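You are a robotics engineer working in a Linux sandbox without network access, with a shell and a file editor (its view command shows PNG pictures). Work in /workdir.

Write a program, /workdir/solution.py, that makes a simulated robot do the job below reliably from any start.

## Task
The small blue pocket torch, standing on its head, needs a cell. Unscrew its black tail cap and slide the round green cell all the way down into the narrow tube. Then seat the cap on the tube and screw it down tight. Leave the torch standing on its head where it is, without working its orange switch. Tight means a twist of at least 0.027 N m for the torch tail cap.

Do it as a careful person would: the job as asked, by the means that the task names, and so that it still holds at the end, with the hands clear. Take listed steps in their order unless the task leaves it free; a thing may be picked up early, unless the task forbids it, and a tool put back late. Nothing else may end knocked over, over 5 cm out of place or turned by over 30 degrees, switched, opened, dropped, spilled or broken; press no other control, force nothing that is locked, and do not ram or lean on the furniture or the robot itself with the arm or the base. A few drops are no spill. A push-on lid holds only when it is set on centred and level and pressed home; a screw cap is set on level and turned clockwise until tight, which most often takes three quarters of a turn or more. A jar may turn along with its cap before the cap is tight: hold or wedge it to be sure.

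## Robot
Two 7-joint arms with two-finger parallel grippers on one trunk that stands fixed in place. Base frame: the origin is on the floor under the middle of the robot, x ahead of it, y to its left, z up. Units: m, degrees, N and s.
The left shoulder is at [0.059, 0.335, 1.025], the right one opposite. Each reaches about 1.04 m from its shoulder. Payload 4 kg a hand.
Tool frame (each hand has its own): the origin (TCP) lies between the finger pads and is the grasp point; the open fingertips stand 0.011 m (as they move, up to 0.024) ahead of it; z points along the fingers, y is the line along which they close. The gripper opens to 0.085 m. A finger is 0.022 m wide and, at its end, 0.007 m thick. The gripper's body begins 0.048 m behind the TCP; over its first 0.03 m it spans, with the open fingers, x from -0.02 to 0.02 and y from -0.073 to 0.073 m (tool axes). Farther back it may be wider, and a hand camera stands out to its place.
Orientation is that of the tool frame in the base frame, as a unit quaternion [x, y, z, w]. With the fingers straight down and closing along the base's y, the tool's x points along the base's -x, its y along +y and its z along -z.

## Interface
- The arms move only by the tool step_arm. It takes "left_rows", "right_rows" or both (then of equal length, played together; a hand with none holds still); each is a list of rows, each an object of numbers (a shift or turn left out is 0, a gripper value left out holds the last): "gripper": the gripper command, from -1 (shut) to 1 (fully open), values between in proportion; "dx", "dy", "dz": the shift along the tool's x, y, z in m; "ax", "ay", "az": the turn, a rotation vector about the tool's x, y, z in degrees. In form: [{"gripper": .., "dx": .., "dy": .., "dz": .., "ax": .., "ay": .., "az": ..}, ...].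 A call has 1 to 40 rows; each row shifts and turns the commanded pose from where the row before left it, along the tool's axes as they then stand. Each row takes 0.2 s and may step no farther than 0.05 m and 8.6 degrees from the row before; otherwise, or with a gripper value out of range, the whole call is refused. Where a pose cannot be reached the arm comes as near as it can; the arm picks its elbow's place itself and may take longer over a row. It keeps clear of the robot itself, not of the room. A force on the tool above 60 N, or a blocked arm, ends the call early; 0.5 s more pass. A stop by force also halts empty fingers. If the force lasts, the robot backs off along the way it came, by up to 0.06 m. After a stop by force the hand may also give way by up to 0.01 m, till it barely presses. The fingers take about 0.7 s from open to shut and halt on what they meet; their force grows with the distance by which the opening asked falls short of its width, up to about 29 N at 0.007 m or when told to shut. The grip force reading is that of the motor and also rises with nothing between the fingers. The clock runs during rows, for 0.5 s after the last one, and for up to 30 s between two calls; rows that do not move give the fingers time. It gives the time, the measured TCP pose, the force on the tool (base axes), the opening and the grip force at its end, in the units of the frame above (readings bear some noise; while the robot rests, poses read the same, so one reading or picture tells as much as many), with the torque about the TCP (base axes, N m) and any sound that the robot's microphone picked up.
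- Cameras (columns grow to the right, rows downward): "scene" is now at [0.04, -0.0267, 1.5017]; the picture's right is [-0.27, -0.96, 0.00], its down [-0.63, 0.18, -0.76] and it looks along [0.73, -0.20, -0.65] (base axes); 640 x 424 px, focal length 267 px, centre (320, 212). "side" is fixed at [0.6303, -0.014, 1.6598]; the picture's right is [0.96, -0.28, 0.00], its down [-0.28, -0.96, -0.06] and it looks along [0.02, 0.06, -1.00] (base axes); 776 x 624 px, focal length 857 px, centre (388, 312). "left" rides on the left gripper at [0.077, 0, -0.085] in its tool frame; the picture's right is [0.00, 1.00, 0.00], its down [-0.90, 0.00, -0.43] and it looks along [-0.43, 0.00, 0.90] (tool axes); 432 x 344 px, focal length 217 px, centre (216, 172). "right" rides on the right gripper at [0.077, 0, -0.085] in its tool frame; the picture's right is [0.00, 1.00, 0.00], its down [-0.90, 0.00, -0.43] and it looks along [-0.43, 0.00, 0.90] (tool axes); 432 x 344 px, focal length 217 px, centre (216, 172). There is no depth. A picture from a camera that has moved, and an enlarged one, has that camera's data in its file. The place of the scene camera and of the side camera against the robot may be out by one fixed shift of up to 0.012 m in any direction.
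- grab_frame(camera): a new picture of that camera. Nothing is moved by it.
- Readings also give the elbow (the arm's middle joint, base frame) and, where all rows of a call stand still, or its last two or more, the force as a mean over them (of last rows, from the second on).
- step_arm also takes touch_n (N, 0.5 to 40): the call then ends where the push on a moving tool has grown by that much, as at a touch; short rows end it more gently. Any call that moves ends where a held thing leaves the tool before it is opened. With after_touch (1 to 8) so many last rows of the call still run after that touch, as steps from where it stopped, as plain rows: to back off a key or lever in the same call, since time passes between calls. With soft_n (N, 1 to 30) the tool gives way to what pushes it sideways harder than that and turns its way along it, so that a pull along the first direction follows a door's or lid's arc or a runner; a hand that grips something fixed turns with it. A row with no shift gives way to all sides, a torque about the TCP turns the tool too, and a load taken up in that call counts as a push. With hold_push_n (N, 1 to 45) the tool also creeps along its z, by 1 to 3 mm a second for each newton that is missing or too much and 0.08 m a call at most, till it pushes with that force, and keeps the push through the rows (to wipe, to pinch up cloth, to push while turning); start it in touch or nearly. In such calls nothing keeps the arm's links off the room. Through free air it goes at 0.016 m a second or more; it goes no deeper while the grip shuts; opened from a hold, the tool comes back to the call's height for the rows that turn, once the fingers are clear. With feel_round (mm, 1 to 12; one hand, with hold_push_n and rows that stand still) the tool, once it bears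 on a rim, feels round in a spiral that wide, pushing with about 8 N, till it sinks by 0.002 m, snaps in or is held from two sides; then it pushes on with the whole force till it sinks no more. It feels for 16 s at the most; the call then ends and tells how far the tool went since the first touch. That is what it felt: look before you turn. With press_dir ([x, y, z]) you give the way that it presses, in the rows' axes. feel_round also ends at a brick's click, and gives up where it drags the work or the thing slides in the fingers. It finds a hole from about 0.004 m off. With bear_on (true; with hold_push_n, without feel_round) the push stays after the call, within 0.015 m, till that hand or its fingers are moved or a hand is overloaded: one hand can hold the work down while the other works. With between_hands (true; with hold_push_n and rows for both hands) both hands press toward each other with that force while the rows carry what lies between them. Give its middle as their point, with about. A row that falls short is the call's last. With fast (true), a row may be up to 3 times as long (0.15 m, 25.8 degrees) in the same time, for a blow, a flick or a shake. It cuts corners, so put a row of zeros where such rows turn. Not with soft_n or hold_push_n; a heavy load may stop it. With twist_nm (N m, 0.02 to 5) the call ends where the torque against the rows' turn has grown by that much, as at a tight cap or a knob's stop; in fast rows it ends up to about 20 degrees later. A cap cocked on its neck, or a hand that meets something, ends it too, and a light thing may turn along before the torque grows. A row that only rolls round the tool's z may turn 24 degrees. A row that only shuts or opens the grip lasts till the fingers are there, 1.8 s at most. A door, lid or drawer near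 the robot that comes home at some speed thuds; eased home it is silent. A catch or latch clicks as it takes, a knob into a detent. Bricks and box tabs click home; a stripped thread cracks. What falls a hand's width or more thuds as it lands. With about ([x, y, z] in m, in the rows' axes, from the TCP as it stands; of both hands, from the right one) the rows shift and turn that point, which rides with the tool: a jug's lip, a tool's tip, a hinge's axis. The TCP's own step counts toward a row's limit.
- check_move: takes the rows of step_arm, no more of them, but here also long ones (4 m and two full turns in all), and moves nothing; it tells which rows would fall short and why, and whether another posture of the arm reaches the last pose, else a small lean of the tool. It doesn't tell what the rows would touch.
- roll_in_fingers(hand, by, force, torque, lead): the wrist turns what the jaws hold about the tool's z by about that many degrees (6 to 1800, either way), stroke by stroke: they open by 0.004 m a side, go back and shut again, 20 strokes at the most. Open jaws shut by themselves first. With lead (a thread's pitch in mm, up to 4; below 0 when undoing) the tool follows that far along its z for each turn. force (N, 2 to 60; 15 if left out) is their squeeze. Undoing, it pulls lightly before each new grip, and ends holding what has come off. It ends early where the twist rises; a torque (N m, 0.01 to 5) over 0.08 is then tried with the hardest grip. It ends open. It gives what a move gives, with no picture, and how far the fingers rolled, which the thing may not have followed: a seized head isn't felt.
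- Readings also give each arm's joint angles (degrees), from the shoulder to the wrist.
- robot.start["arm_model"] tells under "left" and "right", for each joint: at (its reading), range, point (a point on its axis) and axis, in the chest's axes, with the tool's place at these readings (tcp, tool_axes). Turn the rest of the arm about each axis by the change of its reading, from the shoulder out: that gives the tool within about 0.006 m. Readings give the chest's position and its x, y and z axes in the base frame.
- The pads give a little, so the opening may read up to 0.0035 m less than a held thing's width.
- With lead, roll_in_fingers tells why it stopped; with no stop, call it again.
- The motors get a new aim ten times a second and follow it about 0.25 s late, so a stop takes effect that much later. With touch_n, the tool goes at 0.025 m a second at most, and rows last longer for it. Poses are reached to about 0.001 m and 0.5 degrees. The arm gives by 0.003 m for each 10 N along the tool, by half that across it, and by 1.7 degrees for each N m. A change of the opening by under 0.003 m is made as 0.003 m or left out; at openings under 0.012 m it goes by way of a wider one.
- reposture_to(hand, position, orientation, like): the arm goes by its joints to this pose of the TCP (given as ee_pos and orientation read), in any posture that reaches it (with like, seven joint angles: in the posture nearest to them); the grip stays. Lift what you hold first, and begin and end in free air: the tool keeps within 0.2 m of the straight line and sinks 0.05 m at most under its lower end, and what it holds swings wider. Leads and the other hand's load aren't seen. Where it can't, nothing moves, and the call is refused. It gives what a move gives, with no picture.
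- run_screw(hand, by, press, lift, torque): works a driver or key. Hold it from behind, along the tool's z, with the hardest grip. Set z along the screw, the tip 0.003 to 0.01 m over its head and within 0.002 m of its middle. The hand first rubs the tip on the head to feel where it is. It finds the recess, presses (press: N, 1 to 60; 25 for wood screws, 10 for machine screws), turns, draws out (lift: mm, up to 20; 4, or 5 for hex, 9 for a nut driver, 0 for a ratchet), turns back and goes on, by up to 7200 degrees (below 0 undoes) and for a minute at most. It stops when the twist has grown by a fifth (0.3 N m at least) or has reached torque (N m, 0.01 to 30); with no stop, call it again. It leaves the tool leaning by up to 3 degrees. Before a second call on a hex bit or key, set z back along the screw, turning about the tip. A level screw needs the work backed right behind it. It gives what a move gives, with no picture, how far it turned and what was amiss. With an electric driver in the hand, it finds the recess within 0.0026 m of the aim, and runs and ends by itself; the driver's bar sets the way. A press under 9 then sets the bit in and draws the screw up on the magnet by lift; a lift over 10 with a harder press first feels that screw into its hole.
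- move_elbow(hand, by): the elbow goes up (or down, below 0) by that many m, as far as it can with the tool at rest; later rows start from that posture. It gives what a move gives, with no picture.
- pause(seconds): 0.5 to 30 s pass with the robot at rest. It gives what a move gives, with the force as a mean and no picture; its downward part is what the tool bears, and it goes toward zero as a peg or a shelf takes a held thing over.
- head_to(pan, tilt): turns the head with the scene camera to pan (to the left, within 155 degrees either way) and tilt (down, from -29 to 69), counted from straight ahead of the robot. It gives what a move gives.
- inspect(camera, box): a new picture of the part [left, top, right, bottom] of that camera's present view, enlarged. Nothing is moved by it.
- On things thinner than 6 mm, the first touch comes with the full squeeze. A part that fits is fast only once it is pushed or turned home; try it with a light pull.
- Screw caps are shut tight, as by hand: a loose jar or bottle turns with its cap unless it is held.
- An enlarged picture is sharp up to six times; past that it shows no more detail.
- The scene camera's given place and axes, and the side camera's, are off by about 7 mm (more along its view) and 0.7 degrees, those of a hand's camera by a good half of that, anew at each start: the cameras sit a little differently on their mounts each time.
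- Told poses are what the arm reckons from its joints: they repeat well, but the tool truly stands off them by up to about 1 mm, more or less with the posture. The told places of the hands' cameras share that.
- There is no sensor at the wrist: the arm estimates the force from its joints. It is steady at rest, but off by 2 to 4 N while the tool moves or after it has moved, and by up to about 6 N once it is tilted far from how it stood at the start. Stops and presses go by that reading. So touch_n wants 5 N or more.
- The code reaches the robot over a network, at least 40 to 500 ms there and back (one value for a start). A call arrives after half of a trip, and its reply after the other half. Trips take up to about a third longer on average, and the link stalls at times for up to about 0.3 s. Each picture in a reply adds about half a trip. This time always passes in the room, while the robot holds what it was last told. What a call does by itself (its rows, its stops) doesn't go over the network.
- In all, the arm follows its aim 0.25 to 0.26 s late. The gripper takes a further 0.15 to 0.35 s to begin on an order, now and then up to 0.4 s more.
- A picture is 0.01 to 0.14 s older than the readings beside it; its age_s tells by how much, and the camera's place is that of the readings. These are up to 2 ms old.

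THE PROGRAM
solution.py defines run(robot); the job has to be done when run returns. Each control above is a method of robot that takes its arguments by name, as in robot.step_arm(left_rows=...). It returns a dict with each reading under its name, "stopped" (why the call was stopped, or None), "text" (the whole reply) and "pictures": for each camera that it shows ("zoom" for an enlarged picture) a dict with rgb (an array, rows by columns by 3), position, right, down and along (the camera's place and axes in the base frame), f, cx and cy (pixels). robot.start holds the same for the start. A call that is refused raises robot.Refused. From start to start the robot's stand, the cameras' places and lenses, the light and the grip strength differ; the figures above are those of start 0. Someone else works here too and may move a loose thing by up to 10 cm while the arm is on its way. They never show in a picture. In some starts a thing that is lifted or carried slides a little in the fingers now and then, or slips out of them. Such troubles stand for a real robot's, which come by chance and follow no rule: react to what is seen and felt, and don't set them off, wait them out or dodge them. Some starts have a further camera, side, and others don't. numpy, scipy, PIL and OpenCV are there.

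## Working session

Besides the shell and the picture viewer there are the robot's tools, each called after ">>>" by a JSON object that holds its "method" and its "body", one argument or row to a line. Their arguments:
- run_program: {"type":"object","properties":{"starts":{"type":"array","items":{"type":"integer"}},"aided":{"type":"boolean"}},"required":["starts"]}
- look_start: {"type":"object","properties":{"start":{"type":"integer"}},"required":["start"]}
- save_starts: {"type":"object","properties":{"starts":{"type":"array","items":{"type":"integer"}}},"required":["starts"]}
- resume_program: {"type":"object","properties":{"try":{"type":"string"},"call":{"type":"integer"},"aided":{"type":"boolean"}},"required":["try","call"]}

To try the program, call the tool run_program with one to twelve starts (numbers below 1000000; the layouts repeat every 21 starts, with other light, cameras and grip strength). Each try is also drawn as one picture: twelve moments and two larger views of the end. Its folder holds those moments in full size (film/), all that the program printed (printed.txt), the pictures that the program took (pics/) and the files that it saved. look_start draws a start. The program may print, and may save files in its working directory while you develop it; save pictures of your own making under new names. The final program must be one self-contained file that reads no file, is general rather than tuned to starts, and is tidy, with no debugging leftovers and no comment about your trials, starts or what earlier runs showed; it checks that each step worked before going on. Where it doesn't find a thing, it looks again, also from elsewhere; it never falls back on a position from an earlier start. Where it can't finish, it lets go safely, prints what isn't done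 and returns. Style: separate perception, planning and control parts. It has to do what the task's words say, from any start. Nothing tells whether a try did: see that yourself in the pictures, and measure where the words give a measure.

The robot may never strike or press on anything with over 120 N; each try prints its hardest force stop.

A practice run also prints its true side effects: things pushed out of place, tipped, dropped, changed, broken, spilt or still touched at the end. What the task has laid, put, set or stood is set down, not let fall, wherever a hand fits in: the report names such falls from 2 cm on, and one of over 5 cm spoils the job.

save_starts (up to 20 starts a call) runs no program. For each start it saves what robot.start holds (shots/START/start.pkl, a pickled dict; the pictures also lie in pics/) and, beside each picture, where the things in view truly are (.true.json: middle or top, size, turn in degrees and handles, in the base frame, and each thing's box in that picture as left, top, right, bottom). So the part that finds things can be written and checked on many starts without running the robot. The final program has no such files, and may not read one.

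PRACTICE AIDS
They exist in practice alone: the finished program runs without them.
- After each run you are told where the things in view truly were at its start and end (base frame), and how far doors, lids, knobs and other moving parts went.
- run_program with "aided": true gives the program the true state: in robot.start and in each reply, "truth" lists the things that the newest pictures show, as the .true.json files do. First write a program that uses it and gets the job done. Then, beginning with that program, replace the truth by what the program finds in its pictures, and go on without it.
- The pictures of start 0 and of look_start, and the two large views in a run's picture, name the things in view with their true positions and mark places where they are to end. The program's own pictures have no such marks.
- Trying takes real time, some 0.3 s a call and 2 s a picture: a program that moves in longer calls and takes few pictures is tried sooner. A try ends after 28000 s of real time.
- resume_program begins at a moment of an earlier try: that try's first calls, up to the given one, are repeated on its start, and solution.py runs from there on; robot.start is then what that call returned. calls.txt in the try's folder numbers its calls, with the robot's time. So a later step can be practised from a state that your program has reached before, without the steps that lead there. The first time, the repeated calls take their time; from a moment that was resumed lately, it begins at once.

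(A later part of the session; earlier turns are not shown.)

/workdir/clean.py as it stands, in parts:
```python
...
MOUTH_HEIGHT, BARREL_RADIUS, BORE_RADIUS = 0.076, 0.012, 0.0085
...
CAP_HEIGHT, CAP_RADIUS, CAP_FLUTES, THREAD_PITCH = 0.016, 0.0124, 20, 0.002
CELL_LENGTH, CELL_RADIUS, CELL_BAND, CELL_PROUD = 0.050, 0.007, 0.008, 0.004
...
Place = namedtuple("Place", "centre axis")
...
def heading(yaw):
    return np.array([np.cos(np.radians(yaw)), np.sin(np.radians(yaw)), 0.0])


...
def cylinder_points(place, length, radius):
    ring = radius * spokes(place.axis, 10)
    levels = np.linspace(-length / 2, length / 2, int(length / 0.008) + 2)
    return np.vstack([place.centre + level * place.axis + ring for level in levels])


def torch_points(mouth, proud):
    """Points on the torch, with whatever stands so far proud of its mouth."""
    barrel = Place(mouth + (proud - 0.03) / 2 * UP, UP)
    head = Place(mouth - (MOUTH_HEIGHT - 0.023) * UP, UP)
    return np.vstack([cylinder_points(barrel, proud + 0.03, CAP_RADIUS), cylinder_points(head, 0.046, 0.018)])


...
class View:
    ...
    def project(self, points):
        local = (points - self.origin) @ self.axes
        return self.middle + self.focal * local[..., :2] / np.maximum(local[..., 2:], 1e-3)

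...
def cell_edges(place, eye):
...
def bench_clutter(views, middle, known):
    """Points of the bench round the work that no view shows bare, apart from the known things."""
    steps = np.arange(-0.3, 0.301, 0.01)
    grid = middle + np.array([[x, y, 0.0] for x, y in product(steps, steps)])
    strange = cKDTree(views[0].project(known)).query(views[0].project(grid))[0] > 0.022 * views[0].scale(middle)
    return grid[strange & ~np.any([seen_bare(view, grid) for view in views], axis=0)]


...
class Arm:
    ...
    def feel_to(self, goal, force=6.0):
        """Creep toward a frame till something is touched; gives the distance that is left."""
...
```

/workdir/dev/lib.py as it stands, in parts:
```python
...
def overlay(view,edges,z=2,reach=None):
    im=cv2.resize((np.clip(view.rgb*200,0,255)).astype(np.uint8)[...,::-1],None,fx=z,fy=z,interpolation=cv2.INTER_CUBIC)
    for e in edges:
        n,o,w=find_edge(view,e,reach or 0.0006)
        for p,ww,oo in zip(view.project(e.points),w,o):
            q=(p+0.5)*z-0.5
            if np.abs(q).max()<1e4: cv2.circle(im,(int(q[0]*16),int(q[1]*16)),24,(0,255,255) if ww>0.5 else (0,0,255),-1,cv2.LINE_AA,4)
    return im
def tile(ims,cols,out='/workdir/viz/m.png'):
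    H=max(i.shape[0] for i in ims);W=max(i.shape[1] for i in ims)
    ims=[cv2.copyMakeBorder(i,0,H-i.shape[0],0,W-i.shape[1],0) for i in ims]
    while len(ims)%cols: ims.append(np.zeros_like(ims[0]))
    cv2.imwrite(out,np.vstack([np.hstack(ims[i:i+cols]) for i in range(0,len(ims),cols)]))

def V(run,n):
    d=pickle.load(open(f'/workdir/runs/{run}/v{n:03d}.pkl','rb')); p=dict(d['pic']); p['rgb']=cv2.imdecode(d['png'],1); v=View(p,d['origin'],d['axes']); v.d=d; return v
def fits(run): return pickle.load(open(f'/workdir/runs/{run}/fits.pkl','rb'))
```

```bash
cd /workdir; cat > dev/lg.sh <<'E'
#!/bin/bash
# lg.sh run from_pattern nlines
sed -n "/${2:-DROP}/,\$p" /workdir/runs/$1/log.txt | grep -v -E "turn undone|tube_state|feel_to.* -> 0 |see_torch\(.*-> 0.00|hollow|reach_cap" | sed -E 's/ cpu[0-9.]+//; s/-> None//; s/ +/ /g' | cut -c1-150 | head -${3:-40}
E
chmod +x dev/lg.sh; dev/lg.sh 024_start3 DROP 42; echo; dev/lg.sh 024_start7 DROP 25
```

```text
 DROP cell [698.1 46.1 835.8] ax(y-110 t78.0)
Setback: dropped on purpose.
 115.0 view_from(right [710.3 -49.5 759.2] 0.3 0) el 1.09 1.36 R[-10, 78, -11, 40, 36] v18
 115.0 study(right cell [680.5 -13.1 766.2]) -> True [681.9 -10.1 766.2] ax(y-107 t90.0) T [681. -10. 767.] y72.0 t5 v20
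 115.0 search(cell) v20
 118.6 study(right cell [681.9 -10.1 766.2]) -> True [681.8 -9.2 766.2] ax(y-107 t90.0) T [681. -10. 767.] y72.0 t5 v21
 123.8 pick_up(right cell G(y73 p55 w0.014 c0.64)) el 1.09 1.12 R[-54, 85, -8, 17, 91] v21
 DROP cell [701.8 12.6 825.7] ax(y-126 t1.1)
Setback: dropped on purpose.
 142.8 view_from(right [681.8 -9.2 759.2] 0.3 0) el 1.09 1.36 R[-11, 82, -8, 37, 28] v22
 142.8 study(right cell [898. 51.6 766.2]) -> False None T [ 840. -200. 767.] y-150.0 t124 v25
 142.8 study(right cell [ 848.4 -198.3 766.2]) -> True [ 844.3 -200.9 766.2] ax(y30 t90.0) T [ 840. -200. 767.] y-150.0 t124 v26
 142.8 search(cell) v26
 147.8 study(right cell [ 844.3 -200.9 766.2]) -> True [ 841.3 -198.9 766.2] ax(y30 t90.0) T [ 840. -200. 767.] y-150.0 t124 v27
 153.1 pick_up(right cell G(y30 p42 w0.014 c0.32)) el 1.09 1.21 R[-24, 72, -11, 10, 46] v27
 161.6 study(right cell [805.8 -28.9 765.2]) -> True [805. -28.5 766.2] ax(y-30 t90.0) T [804. -28. 767.] y150.0 t120 v28
 161.6 put_down(right F[798.7 -24.8 785.4] [-30. -30. 42.]) el 1.09 1.06 R[81, 42, -48, 60, -52] v28
 161.6 rearrange(cell) v28
 166.2 study(right cell [805. -28.5 766.2]) -> True [805.2 -27.6 766.2] ax(y-30 t90.0) T [804. -28. 767.] y150.0 t120 v29
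 171.9 pick_up(right cell G(y60 p30 w0.05 c0.39)) el 1.09 1.17 R[-6, 41, -21, 50, 59] v29
 179.9 study(right cell [815.6 16.2 765.2]) -> True [816.4 16. 766.2] ax(y-90 t90.0) T [816. 16. 767.] y90.0 t126 v30
 179.9 put_down(right F[813.3 16.2 783.5] [ 0. 0. 30.]) el 1.09 1.16 R[40, 41, -29, 48, -20] v30
 179.9 rearrange(cell) v30
 182.3 study(right cell [816.4 16. 766.2]) -> True [816.8 16. 766.2] ax(y-90 t90.0) T [816. 16. 767.] y90.0 t126 v31
 188.0 pick_up(right cell G(y0 p30 w0.05 c0.54)) el 1.09 1.14 R[40, 40, -29, 47, -22] v31
 191.9 feel_to(F[813.3 16.2 782.5] [ 0. 0. 30.] 5) -> 0.001062 v31
 194.7 study(right cell [815.6 16.3 766.2]) -> True [816.7 15.6 766.2] ax(y-90 t90.0) T [816. 16. 767.] y90.0 t132 v32
 194.7 put_down(right F[813.3 16.2 783.5] [ 0. 0. 30.]) el 1.09 1.16 R[40, 40, -28, 49, -21] v32
 194.7 rearrange(cell) v32
 196.9 study(right cell [816.7 15.6 766.2]) -> True [816.3 15.6 766.2] ax(y-90 t90.0) T [816. 16. 767.] y90.0 t132 v33
 202.7 pick_up(right cell G(y0 p30 w0.05 c0.54)) el 1.09 1.14 R[39, 42, -28, 45, -21] v33
 209.2 study(right cell [815.6 16.2 765.2]) -> True [814. 16. 766.2] ax(y-90 t90.0) T [814. 16. 767.] y90.0 t116 v34
 209.2 put_down(right F[813.3 16.2 783.5] [ 0. 0. 30.]) el 1.09 1.16 R[39, 41, -27, 48, -21] v34
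 209.2 rearrange(cell) v34
 211.4 study(right cell [814. 16. 766.2]) -> True [813.8 16.1 766.2] ax(y-90 t90.0) T [814. 16. 767.] y90.0 t116 v35
 217.1 pick_up(right cell G(y-0 p30 w0.05 c0.54)) el 1.09 1.14 R[38, 42, -27, 45, -22] v35
 223.8 study(right cell [815.6 16.2 765.2]) -> True [814.9 15.1 766.2] ax(y-90 t90.0) T [814. 16. 767.] y90.0 t106 v36
 223.8 put_down(right F[813.3 16.2 783.5] [ 0. 0. 30.]) el 1.09 1.16 R[38, 41, -26, 48, -22] v36
 223.8 rearrange(cell) v36
 226.1 study(right cell [814.9 15.1 766.2]) -> True [814.8 15.3 766.2] ax(y-90 t90.0) T [814. 16. 767.] y90.0 t106 v37
 231.7 pick_up(right cell G(y-0 p30 w0.05 c0.54)) el 1.09 1.14 R[39, 42, -29, 45, -21] v37
 235.6 feel_to(F[813.3 16.2 782.5] [ 0. 0. 30.] 5) -> 0.001101 v37

 DROP cell [699.1 14.4 791. ] ax(y-113 t52.1)
Setback: dropped on purpose.
 95.5 view_from(right [661.2 -48.3 759.8] 0.3 0) el 1.07 1.38 R[-14, 89, -8, 34, 32] v18
 95.5 study(right cell [700.4 11.7 766.8]) -> True [701.5 14.2 766.8] ax(y-113 t90.0) T [697. 12. 767.] y67.0 t2 v20
 95.5 search(cell) v20
 98.3 study(right cell [701.5 14.2 766.8]) -> True [699.3 13.4 766.8] ax(y-113 t90.0) T [697. 12. 767.] y67.0 t2 v21
 102.5 pick_up(right cell G(y67 p55 w0.014 c0.66)) el 1.07 1.12 R[-55, 86, 0, 9, 78] v21
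 DROP cell [696.7 12.1 843. ] ax(y163 t77.5)
Setback: dropped on purpose.
 114.0 view_from(right [699.3 13.4 759.8] 0.3 0) el 1.07 1.22 R[-82, 75, -108, -63, 160] v22
 114.0 study(right cell [601.3 42.4 766.8]) -> False None T [594. 41. 767.] y165.0 t172 v24
 114.0 study(right cell [601. 42.5 766.8]) -> False None T [594. 41. 767.] y165.0 t172 v26
 114.0 study(right cell [850.2 53. 766.8]) -> False None T [594. 41. 767.] y165.0 t172 v27
 check_move: right hand would fall short: row 2, 3 (row 2: joint 7 at its end (1 is at the shoulder); short by 0.021 m and 25.0 degrees; another postu
 check_move: right hand would fall short: row 2, 3 (row 2: joint 7 at its end (1 is at the shoulder); short by 0.012 m and 9.0 degrees; another postur
 check_move: right hand would fall short: row 2, 3, 4 (row 2: joint 7 at its end (1 is at the shoulder); short by 0.014 m and 22.0 degrees; another po
 check_move: right hand would fall short: row 2, 3 (row 2: joint 7 at its end (1 is at the shoulder); short by 0.022 m and 21.0 degrees; another postu
 check_move: right hand would fall short: row 1, 2, 3 (row 1: joint 7 at its end (1 is at the shoulder); short by 0.002 m and 4.0 degrees; another pos
 check_move: right hand would fall short: row 2 (row 2: joint 7 at its end (1 is at the shoulder); short by 0.011 m and 7.0 degrees; another posture o
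 check_move: right hand would fall short: row 1, 2, 3, 4 (row 1: joint 7 at its end (1 is at the shoulder); short by 0.003 m and 7.0 degrees; another 
 check_move: right hand would fall short: row 3 (row 3: joint 7 at its end (1 is at the shoulder); short by 0.02 m and 14.0 degrees; another posture o
 114.0 view_from(right [699.3 13.4 759.8] 0.3 70) -> EXC v27
 114.0 search(cell) -> EXC v27
Setback: no way was found to get a view.
 119.1 view_from(right [699.3 13.4 759.8] 0.3 0) el 1.07 1.22 R[-81, 74, -109, -63, 160] v28
```

```bash
cd /workdir; dev/lg.sh 024_start4 DROP 42; echo; dev/lg.sh 024_start6 DROP 36
```

```text
 DROP cell [742.1 48.1 830.4] ax(y-103 t93.0)
Setback: dropped on purpose.
 94.2 view_from(right [659.8 -51.3 759.5] 0.3 0) el 1.12 1.38 R[-12, 89, -10, 34, 34] v19
 94.2 study(right cell [724.8 -27.5 766.5]) -> True [723.5 -32.6 766.5] ax(y77 t90.0) T [723. -32. 767.] y-103.0 t178 v21
 94.2 search(cell) v21
 96.7 study(right cell [723.5 -32.6 766.5]) -> True [722.5 -32.5 766.5] ax(y76 t90.0) T [723. -32. 767.] y-103.0 t178 v22
 100.7 pick_up(right cell G(y77 p30 w0.014 c0.15)) el 1.12 1.20 R[-26, 58, -5, 45, 68] v22
 106.8 feel_to(F[752.1 -29.2 785.8] [-30. -30. 30.] 5) -> 0.001196 v22
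 109.1 study(right cell [755.7 -31.3 766.7]) -> True [755.4 -31.4 766.5] ax(y-29 t90.0) T [756. -29. 767.] y150.0 t179 v23
 109.1 put_down(right F[752.1 -29.2 786.8] [-30. -30. 30.]) el 1.12 1.16 R[49, 47, -23, 58, -54] v23
 109.1 rearrange(cell) v23
 113.0 study(right cell [755.4 -31.4 766.5]) -> True [755.8 -30.8 766.5] ax(y-29 t90.0) T [756. -29. 767.] y150.0 t179 v24
 117.5 pick_up(right cell G(y61 p30 w0.05 c0.39)) el 1.12 1.21 R[-14, 58, -15, 39, 57] v24
 122.1 feel_to(F[763.1 13.8 782.8] [ 0. 0. 30.] 5) -> 0.001343 v24
 124.5 study(right cell [765.4 14.3 766.7]) -> True [765.1 13.5 766.5] ax(y-90 t90.0) T [766. 16. 767.] y90.0 t179 v25
 124.5 put_down(right F[763.1 13.8 783.8] [ 0. 0. 30.]) el 1.12 1.21 R[34, 56, -21, 40, -22] v25
 124.5 rearrange(cell) v25
 128.2 study(right cell [765.1 13.5 766.5]) -> True [766. 14.3 766.5] ax(y-90 t90.0) T [766. 16. 767.] y90.0 t179 v26
 132.2 pick_up(right cell G(y90 p55 w0.014 c0.67)) el 1.12 1.03 R[-57, 27, 2, 67, 92] v26
 DROP cell [712. 20.5 821.7] ax(y-143 t46.3)
Setback: dropped on purpose.
 141.4 view_from(right [766. 14.3 759.5] 0.3 0) el 1.12 1.30 R[-19, 58, 4, 48, 22] v27
 141.4 study(right cell [733.9 -17.3 766.5]) -> True [731.8 -13. 766.5] ax(y-64 t90.0) T [731. -11. 767.] y116.0 t103 v29
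 141.4 search(cell) v29
 143.7 study(right cell [731.8 -13. 766.5]) -> True [730.8 -12.5 766.5] ax(y-63 t90.0) T [731. -11. 767.] y116.0 t103 v30
 148.6 pick_up(right cell G(y26 p30 w0.05 c0.47)) el 1.12 1.26 R[-3, 75, 5, 19, -2] v30
 154.4 study(right cell [765.5 13.8 765.5]) -> True [766.3 13.9 766.5] ax(y-90 t90.0) T [767. 16. 767.] y90.0 t100 v31
 154.4 put_down(right F[763.1 13.8 783.8] [ 0. 0. 30.]) el 1.12 1.22 R[19, 56, -2, 38, -33] v31
 154.4 rearrange(cell) v31
 158.1 study(right cell [766.3 13.9 766.5]) -> True [766.6 14.6 766.5] ax(y-90 t90.0) T [767. 16. 767.] y90.0 t100 v32
 161.9 pick_up(right cell G(y90 p55 w0.014 c0.67)) el 1.12 1.01 R[-69, 26, 15, 68, 88] v32
 DROP cell [624.3 91.1 826.2] ax(y-176 t9.4)
Setback: dropped on purpose.
 177.9 view_from(right [766.6 14.6 759.5] 0.3 0) el 1.12 1.30 R[11, 58, -26, 52, 38] v33
 177.9 study(right cell [845.4 48.9 766.5]) -> False None T [647. 130. 767.] y-121.0 t63 v36
 177.9 study(right cell [656.8 146.7 766.5]) -> False None T [647. 130. 767.] y-121.0 t63 v37
 181.1 view_from(right [766.6 14.6 759.5] 0.3 70) el 1.12 1.34 R[-6, 73, -10, 39, 98] v37
 181.1 study(right cell [845.9 49.6 766.5]) -> False None T [647. 130. 767.] y-121.0 t63 v40
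 181.1 study(right cell [646.3 128.8 766.5]) -> False None T [647. 130. 767.] y-121.0 t63 v41
 186.3 view_from(right [766.6 14.6 759.5] 0.3 -70) el 1.12 1.30 R[24, 61, -41, 54, -19] v41
 186.3 study(right cell [844. 48.7 766.5]) -> False None T [647. 130. 767.] y-121.0 t63 v44
 189.6 release_torch() v44

 DROP cell [637.3 79. 823.2] ax(y-159 t15.1)
Setback: dropped on purpose.
 125.6 view_from(right [711. -51.9 760.7] 0.3 0) el 1.09 1.35 R[23, 79, -41, 47, 56] v19
 125.6 study(right cell [675.7 91.8 767.7]) -> True [669.2 90.1 767.7] ax(y19 t90.0) T [667. 89. 767.] y-161.0 t0 v21
 125.6 search(cell) v21
 130.0 study(right cell [669.2 90.1 767.7]) -> True [669. 89.6 767.7] ax(y19 t90.0) T [667. 89. 767.] y-161.0 t0 v22
 135.4 pick_up(right cell G(y19 p42 w0.014 c0.35)) el 1.09 1.26 R[22, 88, -59, -1, 30] v22
 136.4 put_down(right F[800. -26.7 786.9] [-30. -30. 42.]) -> EXC v22
 136.4 rearrange(cell) -> EXC v22
Setback: the right hand found no clear way.
 147.3 study(right cell [816.9 14.3 766.7]) -> True [816.6 13.9 767.7] ax(y-15 t90.0) T [815. 14. 767.] y165.0 t0 v23
 147.3 put_down(right F[809. 16.4 786.9] [-15. -15. 42.]) el 1.09 1.09 R[74, 48, -49, 48, -36] v23
 155.9 study(right cell [816.6 13.9 767.7]) -> True [816.8 12.8 767.7] ax(y-15 t90.0) T [815. 14. 767.] y165.0 t0 v25
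 161.7 pick_up(right cell G(y75 p42 w0.05 c0.41)) el 1.09 1.10 R[-20, 27, -22, 58, 77] v25
 170.4 study(right cell [816.9 14.3 766.7]) -> True [818. 14. 767.7] ax(y-90 t90.0) T [817. 14. 767.] y90.0 t0 v26
 170.4 put_down(right F[811. 14.3 784.3] [ 0. 0. 42.]) el 1.09 1.15 R[54, 60, -47, 29, -10] v26
 170.4 rearrange(cell) v26
 173.0 study(right cell [818. 14. 767.7]) -> True [817.6 14. 767.7] ax(y-90 t90.0) T [817. 14. 767.] y90.0 t0 v27
 179.5 pick_up(right cell G(y-0 p30 w0.05 c0.54)) el 1.09 1.13 R[49, 40, -39, 48, -17] v27
 186.2 study(right cell [816.9 14.3 766.7]) -> True [817. 14.2 767.7] ax(y-90 t90.0) T [817. 15. 767.] y90.0 t0 v28
 186.2 put_down(right F[814.5 14.3 785. ] [ 0. 0. 30.]) el 1.09 1.15 R[49, 40, -38, 51, -18] v28
 186.2 rearrange(cell) v28
 188.8 study(right cell [817. 14.2 767.7]) -> True [817.2 13.9 767.7] ax(y-90 t90.0) T [817. 15. 767.] y90.0 t0 v29
 194.9 pick_up(right cell G(y-0 p30 w0.05 c0.54)) el 1.09 1.13 R[48, 40, -38, 48, -18] v29
 201.9 study(right cell [816.9 14.3 766.7]) -> True [817.4 13.8 767.7] ax(y-90 t90.0) T [817. 14. 767.] y90.0 t0 v30
 201.9 put_down(right F[814.5 14.3 785. ] [ 0. 0. 30.]) el 1.09 1.14 R[50, 39, -39, 52, -18] v30
 201.9 rearrange(cell) v30
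 204.3 study(right cell [817.4 13.8 767.7]) -> True [817.7 13.9 767.7] ax(y-90 t90.0) T [817. 14. 767.] y90.0 t0 v31
 210.3 pick_up(right cell G(y-0 p30 w0.05 c0.54)) el 1.09 1.13 R[48, 41, -39, 48, -17] v31
 217.1 study(right cell [816.9 14.3 766.7]) -> True [817.2 14.1 767.7] ax(y-90 t90.0) T [817. 15. 767.] y90.0 t0 v32
 217.1 put_down(right F[814.5 14.3 785. ] [ 0. 0. 30.]) el 1.09 1.15 R[48, 40, -38, 51, -17] v32
 217.1 rearrange(cell) v32
 219.6 study(right cell [817.2 14.1 767.7]) -> True [817.3 14.2 767.7] ax(y-90 t90.0) T [817. 15. 767.] y90.0 t0 v33
 225.2 pick_up(right cell G(y-0 p30 w0.05 c0.54)) el 1.09 1.13 R[47, 41, -38, 48, -17] v33
 232.3 study(right cell [816.9 14.3 766.7]) -> True [817.3 13.4 767.7] ax(y-90 t90.0) T [817. 14. 767.] y90.0 t0 v34
 232.3 put_down(right F[814.5 14.3 785. ] [ 0. 0. 30.]) el 1.09 1.15 R[48, 40, -38, 51, -17] v34
```

```bash
cd /workdir; dev/lg.sh 024_start4 "189.6" 16; cd dev; cat > t.py <<'E'
from lib import *
ims=[]
for run in ('024_start3',):
    v=V(run,6);a=V(run,5); mouth=v.d['mouth']; middle=mouth+[-0.04,-0.06,-MOUTH_HEIGHT]
    c=v.d['truth']['rechargeable cell']; 
    known=np.vstack([torch_points(mouth,CAP_HEIGHT),cylinder_points(Place(np.array(c['centre']),heading(90)),CELL_LENGTH,CELL_RADIUS)])
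    cl=bench_clutter([v,a],middle,known)
    for w in (v,a):
        im=overlay(w,[],1.35)
        for p in w.project(cl): cv2.circle(im,tuple(int(x) for x in p*1.35),1,(0,0,255),-1)
        ims.append(im)
for run,n in (('024_start7',24),('024_start7',25),('024_start4',46),('024_start4',48)):
    v=V(run,n); F=[f for f in fits(run) if f[0]==[n]]
    f=max(F,key=lambda f:f[4]) if F else None
    im=overlay(v,cell_edges(Place(*f[3]),v.origin) if f and f[2]=='cell_edges' else [],1.35); ims.append(im); print(f and (f[2],f[4]))
tile(ims,3)
E
python t.py
```

```text
 189.6 release_torch() v44
 195.8 view_from(left [766.6 14.6 759.5] 0.3 0) el 1.29 1.41 R[-9, 102, -48, 42, 91] L[40, 63, -53, 59, 55] v44
 195.8 study(left cell [845.6 47.6 766.5]) -> False None T [647. 130. 767.] y-121.0 t63 v47
 195.8 study(left cell [655.3 143.2 766.5]) -> False None T [647. 130. 767.] y-121.0 t63 v48
 199.1 view_from(left [766.6 14.6 759.5] 0.3 70) el 1.34 1.41 R[-9, 102, -48, 42, 91] L[27, 77, -44, 46, 122] v48
 199.1 study(left cell [843.7 47.4 766.5]) -> False None T [647. 130. 767.] y-121.0 t63 v51
 203.9 view_from(left [766.6 14.6 759.5] 0.3 -70) el 1.28 1.41 R[-9, 102, -48, 42, 91] L[49, 65, -63, 63, -6] v51
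 203.9 study(left cell [846.9 48.2 766.5]) -> False None T [647. 130. 767.] y-121.0 t63 v54
 203.9 study(left cell [656.6 142.6 766.5]) -> False None T [647. 130. 767.] y-121.0 t63 v55
 203.9 search(cell) -> EXC v55
Setback: the cell wasn't found.
 218.0 view_from(right [680.8 99. 815.7] 0.2 90) el 1.10 1.33 R[-1, 75, -10, 34, 110] v59
 221.6 view_from(right [766.6 14.6 760.8] 0.3 0) el 1.10 1.30 R[18, 58, -33, 53, 42] v61
 221.6 study(right cell [844.8 48.5 767.8]) -> False None T [647. 130. 767.] y-121.0 t63 v64
 221.6 study(right cell [656.8 145.9 767.8]) -> False None T [647. 130. 767.] y-121.0 t63 v65
 224.9 view_from(right [766.6 14.6 760.8] 0.3 70) el 1.10 1.34 R[2, 73, -18, 40, 103] v65
('cell_edges', 0.49606436491012573)
None
None
('cell_edges', 0.40161779522895813)
```

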